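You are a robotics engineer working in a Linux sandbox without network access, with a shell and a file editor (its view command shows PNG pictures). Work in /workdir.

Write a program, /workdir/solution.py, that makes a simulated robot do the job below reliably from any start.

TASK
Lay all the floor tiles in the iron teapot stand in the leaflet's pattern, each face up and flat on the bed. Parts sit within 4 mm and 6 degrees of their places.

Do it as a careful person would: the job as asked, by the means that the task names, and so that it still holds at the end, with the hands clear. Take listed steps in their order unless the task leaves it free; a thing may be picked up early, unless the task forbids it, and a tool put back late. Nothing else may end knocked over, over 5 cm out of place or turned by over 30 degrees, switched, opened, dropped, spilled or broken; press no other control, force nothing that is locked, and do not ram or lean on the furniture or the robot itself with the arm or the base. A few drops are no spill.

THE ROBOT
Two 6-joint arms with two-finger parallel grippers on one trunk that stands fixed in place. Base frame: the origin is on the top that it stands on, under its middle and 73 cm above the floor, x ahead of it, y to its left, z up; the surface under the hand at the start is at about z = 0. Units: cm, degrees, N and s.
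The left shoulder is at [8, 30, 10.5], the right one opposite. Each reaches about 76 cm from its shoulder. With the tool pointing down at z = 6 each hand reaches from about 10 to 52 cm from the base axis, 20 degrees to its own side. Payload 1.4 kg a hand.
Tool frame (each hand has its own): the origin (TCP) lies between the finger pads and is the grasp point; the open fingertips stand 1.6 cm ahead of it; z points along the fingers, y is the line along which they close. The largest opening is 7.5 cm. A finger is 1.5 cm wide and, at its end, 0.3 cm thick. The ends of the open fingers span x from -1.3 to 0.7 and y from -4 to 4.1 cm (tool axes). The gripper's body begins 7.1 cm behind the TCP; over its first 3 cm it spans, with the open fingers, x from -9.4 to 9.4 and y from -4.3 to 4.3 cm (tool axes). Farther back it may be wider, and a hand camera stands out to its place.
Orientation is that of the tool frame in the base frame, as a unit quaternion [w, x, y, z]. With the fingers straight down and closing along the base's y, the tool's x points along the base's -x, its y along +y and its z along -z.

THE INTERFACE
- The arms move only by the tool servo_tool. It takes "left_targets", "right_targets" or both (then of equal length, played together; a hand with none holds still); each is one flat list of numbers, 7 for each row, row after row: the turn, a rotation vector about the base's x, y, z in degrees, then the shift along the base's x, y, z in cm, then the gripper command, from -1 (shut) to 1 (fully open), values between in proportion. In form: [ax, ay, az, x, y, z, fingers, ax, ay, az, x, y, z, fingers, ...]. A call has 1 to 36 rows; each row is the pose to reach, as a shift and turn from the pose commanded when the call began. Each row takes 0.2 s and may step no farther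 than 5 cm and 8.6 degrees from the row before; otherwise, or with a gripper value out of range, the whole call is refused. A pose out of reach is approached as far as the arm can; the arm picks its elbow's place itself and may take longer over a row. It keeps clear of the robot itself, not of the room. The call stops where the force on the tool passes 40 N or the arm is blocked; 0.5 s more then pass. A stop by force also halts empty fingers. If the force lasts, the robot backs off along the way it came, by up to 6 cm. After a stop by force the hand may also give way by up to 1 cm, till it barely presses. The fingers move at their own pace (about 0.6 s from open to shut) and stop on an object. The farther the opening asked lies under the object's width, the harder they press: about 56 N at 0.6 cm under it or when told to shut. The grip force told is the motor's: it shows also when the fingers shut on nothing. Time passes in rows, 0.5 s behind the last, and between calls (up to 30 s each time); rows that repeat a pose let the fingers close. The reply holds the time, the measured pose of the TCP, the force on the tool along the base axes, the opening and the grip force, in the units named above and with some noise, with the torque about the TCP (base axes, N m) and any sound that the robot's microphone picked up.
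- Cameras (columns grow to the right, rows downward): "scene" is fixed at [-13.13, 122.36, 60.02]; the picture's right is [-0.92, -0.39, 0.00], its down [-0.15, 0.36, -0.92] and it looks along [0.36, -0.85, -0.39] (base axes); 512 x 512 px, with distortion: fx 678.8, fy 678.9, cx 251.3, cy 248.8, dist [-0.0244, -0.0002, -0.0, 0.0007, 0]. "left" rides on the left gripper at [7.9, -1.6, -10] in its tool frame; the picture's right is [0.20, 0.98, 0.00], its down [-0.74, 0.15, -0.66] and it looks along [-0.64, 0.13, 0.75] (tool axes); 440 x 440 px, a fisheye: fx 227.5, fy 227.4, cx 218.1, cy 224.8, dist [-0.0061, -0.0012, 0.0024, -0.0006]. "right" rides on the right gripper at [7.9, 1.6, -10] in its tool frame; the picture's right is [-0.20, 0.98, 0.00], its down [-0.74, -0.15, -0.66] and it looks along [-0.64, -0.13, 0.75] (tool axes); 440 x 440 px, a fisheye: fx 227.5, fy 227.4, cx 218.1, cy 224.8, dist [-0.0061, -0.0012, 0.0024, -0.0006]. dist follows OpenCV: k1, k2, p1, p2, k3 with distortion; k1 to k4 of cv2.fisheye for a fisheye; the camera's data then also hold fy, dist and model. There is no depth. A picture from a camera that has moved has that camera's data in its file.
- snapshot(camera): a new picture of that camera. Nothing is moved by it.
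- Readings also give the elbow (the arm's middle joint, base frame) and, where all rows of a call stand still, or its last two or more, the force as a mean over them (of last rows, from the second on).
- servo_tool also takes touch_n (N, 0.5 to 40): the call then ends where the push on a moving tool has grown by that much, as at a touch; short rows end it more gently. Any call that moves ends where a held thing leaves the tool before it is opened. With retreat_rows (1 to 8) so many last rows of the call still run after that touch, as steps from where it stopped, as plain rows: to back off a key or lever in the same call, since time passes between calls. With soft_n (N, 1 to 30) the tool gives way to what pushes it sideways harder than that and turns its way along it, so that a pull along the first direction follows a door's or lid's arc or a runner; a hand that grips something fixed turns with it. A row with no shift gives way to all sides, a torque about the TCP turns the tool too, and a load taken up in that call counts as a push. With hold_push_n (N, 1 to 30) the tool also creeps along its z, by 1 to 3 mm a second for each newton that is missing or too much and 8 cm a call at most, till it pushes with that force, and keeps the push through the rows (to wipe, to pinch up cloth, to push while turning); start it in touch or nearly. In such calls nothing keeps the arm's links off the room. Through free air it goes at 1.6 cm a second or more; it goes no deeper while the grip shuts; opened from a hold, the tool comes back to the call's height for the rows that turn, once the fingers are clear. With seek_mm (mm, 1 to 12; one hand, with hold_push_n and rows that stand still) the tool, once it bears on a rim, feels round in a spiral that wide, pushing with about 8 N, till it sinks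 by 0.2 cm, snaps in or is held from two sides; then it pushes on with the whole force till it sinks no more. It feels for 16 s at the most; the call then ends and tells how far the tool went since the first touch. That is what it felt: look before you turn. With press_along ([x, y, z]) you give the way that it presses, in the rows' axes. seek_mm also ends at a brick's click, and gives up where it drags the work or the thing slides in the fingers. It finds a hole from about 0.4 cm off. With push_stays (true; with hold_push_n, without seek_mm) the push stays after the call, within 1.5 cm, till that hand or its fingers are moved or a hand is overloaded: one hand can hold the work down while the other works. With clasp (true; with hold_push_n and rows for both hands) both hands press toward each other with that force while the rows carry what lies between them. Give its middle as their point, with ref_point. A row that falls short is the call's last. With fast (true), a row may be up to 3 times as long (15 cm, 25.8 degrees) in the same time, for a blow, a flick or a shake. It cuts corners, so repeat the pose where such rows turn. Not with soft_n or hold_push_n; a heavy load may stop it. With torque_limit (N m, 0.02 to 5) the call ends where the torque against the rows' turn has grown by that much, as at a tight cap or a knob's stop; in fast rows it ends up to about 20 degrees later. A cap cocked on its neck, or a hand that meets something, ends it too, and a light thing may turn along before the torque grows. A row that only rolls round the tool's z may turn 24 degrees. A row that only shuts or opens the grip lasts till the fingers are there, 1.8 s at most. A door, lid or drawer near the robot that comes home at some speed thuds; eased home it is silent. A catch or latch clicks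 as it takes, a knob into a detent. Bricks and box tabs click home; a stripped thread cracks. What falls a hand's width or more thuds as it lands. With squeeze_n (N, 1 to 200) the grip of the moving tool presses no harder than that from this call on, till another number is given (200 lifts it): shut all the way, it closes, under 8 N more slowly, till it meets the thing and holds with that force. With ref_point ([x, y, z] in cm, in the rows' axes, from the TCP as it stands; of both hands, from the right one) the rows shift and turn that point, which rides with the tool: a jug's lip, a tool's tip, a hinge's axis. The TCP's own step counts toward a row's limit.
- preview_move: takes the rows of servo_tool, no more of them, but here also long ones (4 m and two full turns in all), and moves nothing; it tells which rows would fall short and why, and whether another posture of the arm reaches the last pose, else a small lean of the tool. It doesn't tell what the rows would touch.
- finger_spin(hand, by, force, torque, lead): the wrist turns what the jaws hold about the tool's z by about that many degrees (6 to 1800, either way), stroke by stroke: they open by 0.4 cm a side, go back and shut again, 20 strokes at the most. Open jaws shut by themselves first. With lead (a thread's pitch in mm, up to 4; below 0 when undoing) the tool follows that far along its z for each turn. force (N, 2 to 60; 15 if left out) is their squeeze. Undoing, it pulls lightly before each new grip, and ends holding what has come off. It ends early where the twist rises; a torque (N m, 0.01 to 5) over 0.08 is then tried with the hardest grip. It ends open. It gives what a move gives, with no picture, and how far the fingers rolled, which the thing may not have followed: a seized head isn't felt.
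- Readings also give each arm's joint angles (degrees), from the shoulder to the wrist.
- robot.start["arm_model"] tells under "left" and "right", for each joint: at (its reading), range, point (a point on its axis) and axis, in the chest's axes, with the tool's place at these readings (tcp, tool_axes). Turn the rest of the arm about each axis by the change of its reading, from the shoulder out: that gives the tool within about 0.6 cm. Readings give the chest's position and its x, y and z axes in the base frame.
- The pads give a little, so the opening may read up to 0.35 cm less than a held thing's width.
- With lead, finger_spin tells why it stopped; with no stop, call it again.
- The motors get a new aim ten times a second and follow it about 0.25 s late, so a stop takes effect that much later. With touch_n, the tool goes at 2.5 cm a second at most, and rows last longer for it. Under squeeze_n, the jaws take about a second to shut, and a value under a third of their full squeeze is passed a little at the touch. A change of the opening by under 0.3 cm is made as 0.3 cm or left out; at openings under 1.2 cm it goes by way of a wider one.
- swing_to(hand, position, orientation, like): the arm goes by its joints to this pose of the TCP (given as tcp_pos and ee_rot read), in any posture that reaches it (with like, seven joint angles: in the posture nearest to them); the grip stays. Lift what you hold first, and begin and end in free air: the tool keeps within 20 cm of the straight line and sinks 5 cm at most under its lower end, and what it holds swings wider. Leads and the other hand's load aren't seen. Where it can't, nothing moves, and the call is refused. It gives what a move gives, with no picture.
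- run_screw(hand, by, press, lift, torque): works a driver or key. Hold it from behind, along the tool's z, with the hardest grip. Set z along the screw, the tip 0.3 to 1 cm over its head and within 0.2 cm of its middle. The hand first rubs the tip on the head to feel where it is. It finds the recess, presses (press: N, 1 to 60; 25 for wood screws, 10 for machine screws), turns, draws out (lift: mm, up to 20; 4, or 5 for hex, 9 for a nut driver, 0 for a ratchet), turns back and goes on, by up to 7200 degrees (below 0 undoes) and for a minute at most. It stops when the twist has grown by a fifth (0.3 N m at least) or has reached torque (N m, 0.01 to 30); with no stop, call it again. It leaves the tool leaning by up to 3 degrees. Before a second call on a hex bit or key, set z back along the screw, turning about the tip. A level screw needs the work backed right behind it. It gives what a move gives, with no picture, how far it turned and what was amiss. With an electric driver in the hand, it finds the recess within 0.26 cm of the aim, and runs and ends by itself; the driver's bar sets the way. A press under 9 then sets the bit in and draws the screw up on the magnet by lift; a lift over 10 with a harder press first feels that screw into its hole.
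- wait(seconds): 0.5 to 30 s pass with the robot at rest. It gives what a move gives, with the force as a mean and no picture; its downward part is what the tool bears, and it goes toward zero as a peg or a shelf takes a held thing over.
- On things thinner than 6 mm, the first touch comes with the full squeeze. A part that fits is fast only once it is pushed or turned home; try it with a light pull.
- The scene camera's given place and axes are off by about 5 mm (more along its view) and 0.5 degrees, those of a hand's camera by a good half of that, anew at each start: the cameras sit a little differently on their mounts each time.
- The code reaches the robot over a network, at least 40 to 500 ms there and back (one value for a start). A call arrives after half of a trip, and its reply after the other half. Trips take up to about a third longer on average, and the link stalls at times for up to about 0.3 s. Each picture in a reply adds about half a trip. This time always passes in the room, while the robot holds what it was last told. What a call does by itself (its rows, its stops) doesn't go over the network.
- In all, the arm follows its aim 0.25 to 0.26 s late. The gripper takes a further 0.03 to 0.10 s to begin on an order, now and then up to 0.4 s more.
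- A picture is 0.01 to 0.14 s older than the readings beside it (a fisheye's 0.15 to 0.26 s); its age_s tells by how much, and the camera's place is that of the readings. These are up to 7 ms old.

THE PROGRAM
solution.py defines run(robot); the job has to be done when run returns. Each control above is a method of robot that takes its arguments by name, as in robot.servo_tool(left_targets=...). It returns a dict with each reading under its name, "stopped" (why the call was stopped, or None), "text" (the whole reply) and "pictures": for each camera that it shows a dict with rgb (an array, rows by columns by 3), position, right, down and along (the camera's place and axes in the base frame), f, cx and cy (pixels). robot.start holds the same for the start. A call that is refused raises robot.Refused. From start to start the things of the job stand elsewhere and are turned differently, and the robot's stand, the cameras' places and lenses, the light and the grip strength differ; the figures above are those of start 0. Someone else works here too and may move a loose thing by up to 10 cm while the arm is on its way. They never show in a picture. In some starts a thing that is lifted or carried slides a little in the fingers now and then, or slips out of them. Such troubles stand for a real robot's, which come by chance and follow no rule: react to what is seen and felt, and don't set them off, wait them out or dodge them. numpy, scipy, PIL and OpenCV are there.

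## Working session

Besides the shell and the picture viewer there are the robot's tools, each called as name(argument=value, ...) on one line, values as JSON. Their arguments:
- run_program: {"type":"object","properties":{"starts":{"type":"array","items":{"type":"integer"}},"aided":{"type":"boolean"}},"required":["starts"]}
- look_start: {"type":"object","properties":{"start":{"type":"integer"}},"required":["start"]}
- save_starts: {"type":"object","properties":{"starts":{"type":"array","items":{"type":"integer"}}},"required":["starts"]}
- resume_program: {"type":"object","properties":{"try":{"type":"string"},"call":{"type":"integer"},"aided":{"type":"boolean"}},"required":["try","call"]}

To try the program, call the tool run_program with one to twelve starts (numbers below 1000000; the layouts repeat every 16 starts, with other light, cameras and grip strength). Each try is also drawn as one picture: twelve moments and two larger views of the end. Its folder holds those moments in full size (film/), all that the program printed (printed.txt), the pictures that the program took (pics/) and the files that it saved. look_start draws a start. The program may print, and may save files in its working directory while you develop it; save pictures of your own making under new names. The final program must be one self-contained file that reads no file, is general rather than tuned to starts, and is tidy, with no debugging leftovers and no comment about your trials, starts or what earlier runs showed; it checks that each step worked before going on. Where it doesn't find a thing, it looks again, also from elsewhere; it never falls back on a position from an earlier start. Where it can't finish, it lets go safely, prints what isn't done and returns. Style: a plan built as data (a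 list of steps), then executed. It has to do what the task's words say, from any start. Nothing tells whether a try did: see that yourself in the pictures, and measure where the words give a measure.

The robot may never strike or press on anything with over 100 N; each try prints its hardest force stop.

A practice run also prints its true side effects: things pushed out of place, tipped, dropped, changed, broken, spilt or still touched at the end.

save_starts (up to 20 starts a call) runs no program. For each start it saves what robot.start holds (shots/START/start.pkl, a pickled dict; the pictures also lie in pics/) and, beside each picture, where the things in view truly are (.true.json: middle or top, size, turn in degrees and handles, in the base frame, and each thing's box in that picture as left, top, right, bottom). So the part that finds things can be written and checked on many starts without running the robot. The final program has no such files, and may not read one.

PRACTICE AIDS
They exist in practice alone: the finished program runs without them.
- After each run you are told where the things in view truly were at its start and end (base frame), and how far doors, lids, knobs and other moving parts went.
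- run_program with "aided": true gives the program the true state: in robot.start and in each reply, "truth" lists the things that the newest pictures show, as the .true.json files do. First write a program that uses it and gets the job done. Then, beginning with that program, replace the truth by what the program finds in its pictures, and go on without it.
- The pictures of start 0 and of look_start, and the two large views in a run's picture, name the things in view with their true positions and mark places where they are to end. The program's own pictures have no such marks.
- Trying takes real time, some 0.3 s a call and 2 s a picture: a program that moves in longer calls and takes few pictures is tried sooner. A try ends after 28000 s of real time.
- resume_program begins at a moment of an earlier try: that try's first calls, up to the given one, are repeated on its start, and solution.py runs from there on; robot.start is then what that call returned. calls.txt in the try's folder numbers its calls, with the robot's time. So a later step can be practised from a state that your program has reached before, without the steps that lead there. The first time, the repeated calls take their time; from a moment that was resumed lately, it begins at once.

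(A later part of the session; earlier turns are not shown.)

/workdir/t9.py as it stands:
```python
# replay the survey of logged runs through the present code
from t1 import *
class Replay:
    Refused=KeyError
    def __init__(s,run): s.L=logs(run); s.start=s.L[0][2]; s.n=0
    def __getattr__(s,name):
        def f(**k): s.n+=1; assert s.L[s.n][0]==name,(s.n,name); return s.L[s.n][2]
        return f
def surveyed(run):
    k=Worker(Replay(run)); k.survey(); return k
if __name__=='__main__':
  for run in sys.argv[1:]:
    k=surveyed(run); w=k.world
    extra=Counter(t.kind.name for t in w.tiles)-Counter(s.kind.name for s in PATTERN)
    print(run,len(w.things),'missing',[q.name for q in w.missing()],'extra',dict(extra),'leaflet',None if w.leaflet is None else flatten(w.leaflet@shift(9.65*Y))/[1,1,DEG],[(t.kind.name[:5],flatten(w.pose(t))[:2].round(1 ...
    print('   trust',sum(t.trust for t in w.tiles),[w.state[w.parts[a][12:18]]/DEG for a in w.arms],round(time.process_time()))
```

```bash
cd /workdir && cat src/80_skills.py src/90_plan.py dev_log.py dev_run.py
```

```text
# ------------------------------------------------------------------------------------ the work

SQUEEZE = 15  # N
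FEELING = [(0, 0), *(size * np.array(way) for size in (0.12, 0.22) for way in [(1, 0), (-1, 0), (0, 1), (0, -1)])]
# Postures close to an arm's foot, to look from before anything is known:
# the first joint's angle, the fingertips' height, the hand's tilt and its roll.
FIRST_LOOKS = [(-90, 14, 0, 0), (-35, 14, 0, 0), (20, 14, 0, 0), (75, 14, 0, 0), (60, 22, 35, 0),
               (20, 22, 35, 0), (-15, 22, 35, 0), (-50, 22, 35, 0), (-45, 12, 0, -100), (50, 12, 0, 100)]


class Worker:
    """The steps of the job. Each one checks its result and raises Trouble if that is wrong."""

    def __init__(self, robot):
        self.world = World(robot, [Arm(robot, "left", 1), Arm(robot, "right", -1)])
        self.mover = Mover(self.world)
        self.choose = Chooser(self.world, self.mover)

    def survey(self):
        """Looks all round from both arms, and learns their errors and where things are."""
        world, views = self.world, []

        def go(arm, q):
            self.mover.follow(arm, [arm.hand(on) for on in self.mover.sweep(arm, arm.commanded(), q)])
        for arm in world.arms:
            go(arm, arm.posture(arm.joints[0], 17, 14))
        for arm in world.arms:
            for heading, up, tilt, roll in FIRST_LOOKS:
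                go(arm, arm.posture(heading * DEG, 17, up, tilt * DEG, roll * DEG))
                views.append(world.picture(arm))
            go(arm, arm.parked)
        world.learn(views)
        self.choose.note_table()

    def look_at(self, point, **options):
        for arm, hand in self.choose.viewpoints(point, **options):
            arm.grip = OPEN
            self.mover.travel(arm, hand)
            return self.world.look(arm)
        return None

    def loose(self, kind=None):
        return [tile for tile in self.world.tiles if not tile.bearer and kind in (None, tile.kind)]

    def confirm(self, tile):
        """Looks at a tile from close by, and forgets it if it isn't there."""
        view = self.look_at(self.world.pose(tile)[:3, 3] + THICK * Z)
        if tile.seen_in is not view:
            self.world.forget(tile)

    def count_tiles(self):
        """Makes sure of doubtful tiles, and looks round the stand for those not yet found."""
        world, needed = self.world, Counter(slot.kind for slot in PATTERN)
        stand = world.pose(world.stand)
        places = [apply(stand @ level(0, 0, n * np.pi / 4), out * X) for out in (22, 40) for n in range(8)]
        for place in places:
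            for tile in sorted(self.loose(), key=lambda tile: -tile.nearest):
                surplus = sum(other.kind is tile.kind for other in world.tiles) > needed[tile.kind]
                if tile in world.things and (tile.trust < 3 or surplus):
                    self.confirm(tile)
            if not world.missing():
                world.counted = True
                return self.choose.note_table()
            self.look_at(place)
        raise Trouble("not found: " + ", ".join(kind.name for kind in world.missing()))

    def gather(self):
        """Brings the tiles that lie beyond an upright grip's reach nearer, the nearest first."""
        world, choose = self.world, self.choose
        for _ in range(40):
            far = sorted((tile for tile in self.loose()
                          if choose.reach_of(world.pose(tile)) > 42 and not choose.grips_on(tile)),
                         key=lambda tile: choose.reach_of(world.pose(tile)))
            if not far:
                return
            if far[0].nearest > CLOSE_UP + 8:
                self.confirm(far[0])
                far[0].nearest = CLOSE_UP
            else:
                self.make_handy(far, PATTERN)
        raise Trouble("some tiles are still out of reach")

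    def make_handy(self, tiles, slots):
        """Moves one of the tiles to where it is better placed for one of the slots."""
        for tile in tiles:
            takes = self.choose.grips_on(tile, SLANTED)
            wanted = {grip: cost for slot in slots if slot.kind is tile.kind
                      for grip, cost in self.choose.grips_in(slot).items()}
            carry = self.choose.aside(tile, takes, wanted) or self.choose.aside(tile, takes)
            if carry:
                self.take(tile, carry.take)
                return self.set_aside(carry)
        for tile in tiles:
            push = self.choose.push(tile)
            if push:
                return self.push(push)
        raise Trouble(f"no hand can get at the {tiles[0].kind.name}")

    def arrive(self, arm, hand, tile):
        """Travels to a pose over a tile and makes sure that it still lies there."""
        self.mover.travel(arm, hand)
        if self.world.look(arm) is not tile.seen_in:
            self.world.forget(tile)
            raise Trouble(f"a {tile.kind.name} doesn't lie as it was last seen")

    def push(self, push):
        world, mover, arm, tile = self.world, self.mover, push.arm, push.tile
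        planned, arm.grip = world.pose(tile), 0.0
        self.arrive(arm, shift(3 * Z) @ push.start, tile)
        before = world.pose(tile)
        start = shift((before - planned)[:3, 3]) @ push.start
        mover.settle(arm, mover.reach(arm, shift(1.6 * Z) @ start), 0.15)
        press = 0.2 + 1.4 * np.sin(tilt_of(start)) ** 4
        mover.trail(arm, [mover.reach(arm, shift(z * Z) @ start) for z in np.linspace(1.2, -press, 6)])
        mover.trail(arm, [mover.reach(arm, shift(part * push.stroke - press * Z) @ start)
                          for part in np.linspace(0.02, 1, 20) ** 1.5])
        mover.lift_off(arm)
        world.forget(tile)
        self.look_at(before[:3, 3] + push.stroke + THICK * Z)
        if world.missing():
            raise Trouble(f"a pushed {tile.kind.name} isn't to be seen")

    def take(self, tile, grip):
        """Pinches a tile by its upper edge, measures how it sits in the fingers and lifts it."""
        world, mover, arm, width = self.world, self.mover, grip.arm, width_of(tile.kind)
        arm.grip = OPEN
        self.arrive(arm, above(world.pose(tile) @ grip.pose()), tile)
        slack = self.choose.slack(grip, tile.kind, world.pose(tile), mover.gauge(arm, [tile]))
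        if not slack:
            raise Trouble(f"no room for the fingers at a {tile.kind.name}")
        arm.set_fingers(width + slack)
        mover.settle(arm, mover.reach(arm, world.pose(tile) @ grip.pose()), 0.07)
        arm.set_fingers(0, squeeze_n=SQUEEZE)
        world.loosen(tile, doubts(0.12, 0, 0, 1.5))
        if abs(arm.opening - width) > 0.3 or world.look(arm) is not tile.seen_in:
            arm.set_fingers(width + slack)
            raise Trouble(f"the fingers missed a {tile.kind.name}")
        world.put(tile, world.pose(tile), doubts(0.02, 0.02, 0.3, 0.3), arm)
        mover.lift_off(arm)

    def check_hold(self, tile):
        """Looks at the tile in the fingers and at what is under it."""
        world, arm = self.world, tile.bearer
        view = world.look(arm)
        for slip in (0.15, 0.4):
            if tile.seen_in is not view and arm.opening > 1:
                world.loosen(tile, slip * np.array([1, 0.1, 1, 0.1, 0.5, 0.1]))
                world.sight(view, tile)
        if tile.seen_in is not view:
            raise Trouble(f"a {tile.kind.name} has slipped in the fingers")

    def hand_for(self, tile, goal):
        """The pose of the hand that puts the held tile at the goal."""
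        return goal @ inv(self.world.pose(tile)) @ self.world.hand(tile.bearer)

    def hover(self, tile, goal, height, within):
        """Settles the held tile where the shoulder alone will lower it to its goal."""
        mover, arm = self.mover, tile.bearer

        def posture():
            low = mover.reach(arm, self.hand_for(tile, goal()))
            return low - mover.by_shoulder(arm, low, height)
        for _ in range(3):
            mover.settle(arm, posture(), within)
            self.check_hold(tile)
            miss = untwist(inv(arm.hand(posture())) @ arm.hand(arm.joints))
            if norm(miss[:2]) < 1.5 * within and abs(miss[5]) * tile.kind.radius < 1.5 * within:
                return

    def insert(self, tile, slot, turned):
        """Lowers the held tile into its slot, feeling round for the way in if it catches."""
        world, mover, arm = self.world, self.mover, tile.bearer
        height = BED + THICK + 0.65 - slot.mouth

        def mouth():
            if not world.shows_stand(tile.seen_in):
                raise Trouble("the stand isn't where it was")
            return self.choose.way_in(slot, arm) @ turned

        def is_in():
            return apply(world.pose(tile), raised(tile.kind.outline, 0))[:, 2].max() < slot.mouth - 0.2
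        for _ in range(4):
            self.hover(tile, mouth, height, 0.07 if slot.kind in PACKING else 0.04)
            mover.sink(arm, height + 0.3)
            for offset in FEELING:
                if is_in():
                    break
                spot = mouth()[:2, 3] + world.pose(world.stand)[:2, :2] @ offset
                stroke = spot - world.pose(tile)[:2, 3]
                mover.shove(arm, stroke + 0.1 * unit(stroke))
                mover.bear_down(arm)
            self.check_hold(tile)
            if is_in():
                return
            mover.lift_off(arm)
        raise Trouble("it doesn't go in")

    def pack(self, tile, slot):
        """Slides the held tile outward against the borders."""
        stand, way = self.world.pose(self.world.stand), np.r_[slot.outward * PACKING[slot.kind], 0]
        beyond = apply(stand, slot.pose[:3, 3] + 3.3 * way)
        self.mover.shove(tile.bearer, beyond - self.world.pose(tile)[:3, 3])

    def let_go(self, tile, floor, bearer):
        world, arm = self.world, tile.bearer
        lying = level(*flatten(world.pose(tile)), floor)
        self.mover.ease(arm)
        world.put(tile, lying, doubts(0.15, 0.01, 0.05, 2), bearer)
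        arm.set_fingers(arm.opening + 0.7)
        self.mover.lift_off(arm)
        arm.set_fingers(OPEN)
        return world.look(arm)

    def set_aside(self, carry):
        tile, arm = carry.tile, carry.take.arm
        goal = carry.goal @ carry.leave.pose() @ inv(carry.take.pose())
        self.mover.travel(arm, above(carry.goal @ carry.leave.pose()))
        self.check_hold(tile)
        self.hover(tile, lambda: goal, 1.0, 0.2)
        self.mover.sink(arm, 1.0)
        if self.let_go(tile, 0.0, None) is not tile.seen_in:
            self.world.forget(tile)
            raise Trouble(f"a {tile.kind.name} doesn't lie where it was set down")

    def laid_in(self, slot):
        """The tile that lies in a slot, or None."""
        for tile in self.world.tiles:
            if tile.kind is slot.kind and tile.bearer is self.world.stand:
                error = inv(self.world.pose(tile.bearer) @ slot.pose) @ self.world.pose(tile)
                if norm(error[:2, 3]) < 0.35 and abs(wrap(flatten(error)[2], slot.kind.period)) < 5.5 * DEG:
                    return tile
        return None

    def lay(self, slot):
        world, kind = self.world, slot.kind
        for _ in range(8):
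            if not self.loose(kind):
                raise Trouble(f"no loose {kind.name} is known")
            carry = self.choose.into(slot, self.loose(kind))
            if carry:
                break
            self.make_handy(self.loose(kind), [slot])
        else:
            raise Trouble(f"no grip brings a {kind.name} into its place")
        tile, arm, stand = carry.tile, carry.take.arm, world.stand
        self.take(tile, carry.take)
        self.mover.travel(arm, above(world.pose(stand) @ slot.pose @ carry.leave.pose()))
        self.check_hold(tile)
        self.insert(tile, slot, carry.leave.pose() @ inv(carry.take.pose()))
        if kind in PACKING:
            self.pack(tile, slot)
        world.loosen(stand, doubts(0.03, 0, 0, 0.1))
        for other in world.tiles:
            if other.bearer is stand:
                world.loosen(other, doubts(0.08, 0, 0, 4 / other.kind.radius))
        if self.let_go(tile, BED, stand) is not tile.seen_in or self.laid_in(slot) is not tile:
            print(f"the {slot} doesn't lie right")

    def recover(self):
        """Lifts the hands, sets down what they hold and finds the tiles again."""
        world = self.world
        for arm in world.arms:
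            self.mover.lift_off(arm)
            for tile in [tile for tile in world.tiles if tile.bearer is arm]:
                if arm.opening < 1:
                    world.forget(tile)
                    arm.set_fingers(OPEN)
                    world.look(arm)
                else:
                    hand = self.hand_for(tile, np.eye(4))
                    grip = Grip(arm, round(flatten(hand)[2] / (90 * DEG)) % 4 * 90,
                                round(np.arcsin(hand[2, 0]) / DEG))
                    self.set_aside(self.choose.aside(tile, {grip: 0}))
        self.count_tiles()

    def clear_hands(self):
        for arm in self.world.arms:
            self.mover.park(arm)


# ------------------------------------------------------------------------------------ the plan

@dataclass
class Step:
    what: str
    action: object
    arguments: tuple = ()
    tries: int = 6


PLAN = [
    Step("find the stand and the leaflet", Worker.survey, tries=2),
    Step("find all the tiles", Worker.count_tiles, tries=1),
    Step("fetch the far tiles", Worker.gather),
    *(Step(f"lay the {slot}", Worker.lay, (slot,)) for slot in PATTERN),
    Step("take the hands away", Worker.clear_hands),
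]


def carry_out(worker, step):
    for attempt in range(step.tries):
        try:
            if attempt:
                worker.recover()
            step.action(worker, *step.arguments)
            return True
        except Trouble as trouble:
            print(f"{step.what}: {trouble}")
    return False


def run(robot):
    worker = Worker(robot)
    for step in PLAN:
        if not carry_out(worker, step):
            print("Not done:", step.what)
            break
import pickle, time, copy
class Logged:
    def __init__(s,r): s.r=r; s.start=r.start; s.Refused=r.Refused; s.log=[('start',{},r.start,None)]; s.n=0; s.t0=time.time()
    def __getattr__(s,name):
        def f(**kw):
            s.n+=1
            try: rep=getattr(s.r,name)(**kw)
            except s.Refused as e: s.log.append((name,kw,{'text':'REFUSED '+str(e)},None)); raise
            s.log.append((name,kw,rep,None)); s.last=rep; return rep
        return f
    def save(s): pickle.dump(s.log,open('log.pkl','wb')); pickle.dump(LOOKS,open('looks.pkl','wb'))
LOOKS={}
_look=World.look
def _logged_look(w,arm):
    ref=lambda b: b.name if isinstance(b,Arm) else w.things.index(b) if b in w.things else None
    LOOKS[w.robot.n+1]=dict(state=w.state.copy(),spread=w.spread.copy(),leaflet=w.leaflet,arm=arm.name,last=[w.last_joints[a] for a in w.arms],
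        arms=[(a.joints,a.aim,a.opening,a.grip) for a in w.arms],things=[(t.kind.name,t.part,ref(t.bearer),t.anchor,t.trust,t.nearest) for t in w.things])
    return _look(w,arm)
World.look=_logged_look
np.set_printoptions(precision=2,suppress=True,linewidth=200)
def six(T): return untwist(T)/[1,1,1,DEG,DEG,DEG]
TRACE=[]
_print=print
def note(*a): TRACE.append(f'{ROBOT.n:4d} '+' '.join(str(x) for x in a))
def print(*a): note('!!',*a); _print(ROBOT.n,*a)
def _desc(w,t): return f'{t.kind.name} {flatten(w.pose(t))/[1,1,DEG]}'
def _err(w,t):
    S=inv(w.pose(w.stand))@w.pose(t); s=min([s for s in PATTERN if s.kind is t.kind],key=lambda s:apart(s.pose,S))
    return np.r_[(S-s.pose)[:3,3],tilt_of(S)/DEG,wrap(flatten(inv(s.pose)@S)[2],t.kind.period)/DEG]
def _hook(cls,name,before=None,after=None):
    f=getattr(cls,name)
    def g(s,*a,**k):
        if before: note(name,before(s,*a))
        r=f(s,*a,**k)
        if after: note('  '+name,after(s,r,*a))
        return r
    setattr(cls,name,g)
_hook(Worker,'take',lambda s,t,g:f'{_desc(s.world,t)} {g.arm.name} {g.degrees} {g.tilt}',lambda s,r,t,g:f'{six(g.pose()@inv(s.hand_for(t,np.eye(4))))} open {g.arm.opening}')
_hook(Worker,'push',lambda s,p:f'{_desc(s.world,p.tile)} {p.arm.name} tilt {tilt_of(p.start)/DEG:.0f} {p.stroke}')
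_hook(Worker,'set_aside',lambda s,c:flatten(c.goal)/[1,1,DEG])
_hook(Worker,'confirm',lambda s,t:_desc(s.world,t))
_hook(Worker,'check_hold',None,lambda s,r,t:f'{_err(s.world,t)} slip {s.world.state[t.part]/[1,1,1,DEG,DEG,DEG]}')
_hook(Worker,'let_go',None,lambda s,r,t,f,b:f'{t.seen_in is r} {_err(s.world,t) if b else ""}')
def _held(m,a): return [f'{_err(m.world,t)} lag {(a.commanded()-a.joints)/DEG}' for t in m.world.tiles if t.bearer is a]
_hook(Mover,'shove',None,lambda s,r,a,v:_held(s,a))
_hook(Mover,'bear_down',None,lambda s,r,a:_held(s,a))
_hook(Worker,'hover',None,lambda s,r,t,g,h,wi:f'goal {(inv(s.world.pose(s.world.stand))@g()-min(PATTERN,key=lambda q:apart(s.world.pose(s.world.stand)@q.pose,g())).pose)[:3,3]}')
_hook(World,'learn',None,lambda s,r,v:f'{len(s.things)} leaflet {s.leaflet_score:.2f} '+'; '.join(_desc(s,t)+str(t.trust) for t in s.things))
_run=run
def run(robot):
    global ROBOT
    ROBOT=Logged(robot)
    try: _run(ROBOT)
    finally:
        _print('real',round(time.time()-ROBOT.t0),'cpu',round(time.process_time())); open('trace.txt','w').write('\n'.join(TRACE)+'\n'); ROBOT.save()
```

```bash
cd /workdir && ./build.sh dev_log.py dev_run.py && cp -r src src_015 && ls runs && timeout 500 python t9.py 013_start11 2>&1 | tail -5; cat t6.py tr.py crops.py ov.py
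```

```text
003_start0
004_start0
004_start15
005_start15
006_start15
008_start10
008_start12
008_start13
008_start2
008_start7
009_start0
010_start2
011_start0
012_start11
012_start15
012_start5
012_start8
013_start11
013_start15
013_start5
013_start8
014_start8
013_start11 16 missing [] extra {} leaflet [ 61.3  -19.09 -91.72] []
   trust 105 [array([ 0.49,  0.59,  0.37, -1.82, -1.35, -0.4 ]), array([-0.09, -0.02,  0.48,  0.69,  2.77, -0.11])] 94
# restore world before look n
from t1 import *
import pickle
KINDS={k.name:k for k in (STAND,*TILES)}
_c={}
def data(run):
    if run not in _c: _c.clear(); _c[run]=(logs(run),pickle.load(open(f'runs/{run}/looks.pkl','rb')))
    return _c[run]
def restore(run,n):
    L,K=data(run); d=K[n]; k=Worker(Fake(L[0][2])); w=k.world
    w.state,w.spread,w.leaflet=d['state'].copy(),d['spread'].copy(),d['leaflet']
    for a,s,l in zip(w.arms,d['arms'],d['last']): a.joints,a.aim,a.opening,a.grip=s; w.last_joints[a]=l
    w.things=[Thing(KINDS[t[0]],t[1],None,t[3],t[4],None,t[5]) for t in d['things']]
    A={a.name:a for a in w.arms}
    for t,s in zip(w.things,d['things']): t.bearer=A[s[2]] if s[2] in A else None if s[2] is None else w.things[s[2]]
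    a=A[d['arm']]; v=View(a,w.lenses[a],L[n][2]['pictures'][a.name]['rgb']); k.choose.note_table()
    return k,w,v
def moves(run):
    "per servo call: n, arm name, commanded joints, measured joints"
    L=data(run)[0]; r=Fake(L[0][2]); arms=[Arm(r,'left',1),Arm(r,'right',-1)]; out={}
    for n,(name,kw,rep,_) in enumerate(L):
        for a in arms:
            k=a.name+'_targets'
            if k in kw and 'stopped' in rep:
                row=np.array(kw[k][-7:]); t=a.aim@inv(TCP_TO_HAND); a.read(rep)
                a.aim=pose(turn(row[:3]*DEG)[:3,:3]@t[:3,:3],t[:3,3]+row[3:6])@TCP_TO_HAND
                out[n]=(a,a.commanded(),a.joints,rep)
                if rep['stopped'] or 'out of reach' in rep['text']: a.aim=a.hand(a.joints)
    return out
# compact trace: one line per tile
import sys,re
for run in sys.argv[1:]:
    out=''
    for l in open(f'runs/{run}/trace.txt'):
        n,w=l.split()[:2]; v=[float(x) for x in re.findall(r'-?\d+\.\d*',l)]
        f=lambda k=3: ','.join(f'{10*x:.1f}' for x in v[:k])
        if l[5:9]=='take': out+=f'\n{n} {l.split()[2][:5]} {" ".join(l.split()[-3:])[0]}{l.split()[-1]}:'
        elif w=='check_hold': last=f(2); slip=v[5:]; out+=' SLIP'+str(slip) if max(map(abs,slip[:3]))>.06 or max(map(abs,slip[3:]))>1 else ''
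        elif w=='hover': out+=f' goal {f(2)}'
        elif w=='bear_down': out+=f' down {f()}'
        elif w=='shove': out+=f' s {f(2)}'
        elif w=='let_go': out+=f' => {l.split()[2][0]} {f(2)} {v[4] if v else ""}'
        elif w in('!!','push','set_aside','confirm'): out+=f' [{n} {" ".join(l.split()[1:])[:90]}]'
    print(run,out)
from lib0 import *; import sys
def crops(run,lo,hi,cols=8,box=(90,300,110,330),sc=.85):
    L=logs(run); ims=[]
    for i,l in enumerate(L):
        if lo<=i<=hi:
            for t in l[2]['text'].split('\n'):
                if any(k in t for k in ('reach','leant','stopped','sound','REFUSED','heard')): print(i,t[:250])
            if l[0]=='snapshot':
                im=l[2]['pictures'][l[1]['camera']]['rgb'][box[0]:box[1],box[2]:box[3]].copy(); cv2.putText(im,str(i),(2,12),0,.4,(255,0,0)); ims.append(im)
    sheet(ims,'v/a.png',cols,sc)
if __name__=='__main__': crops(sys.argv[1],*map(eval,sys.argv[2:]))
from t6 import *
ims=[]
for n in map(int,sys.argv[3:]):
    k,w,v=restore(sys.argv[1],n); w.study(v); ims.append(overlay(w,v,float(sys.argv[2])))
sheet(ims,'v/a.png',max(1,min(len(ims),int(3.7/float(sys.argv[2])))),1)
```

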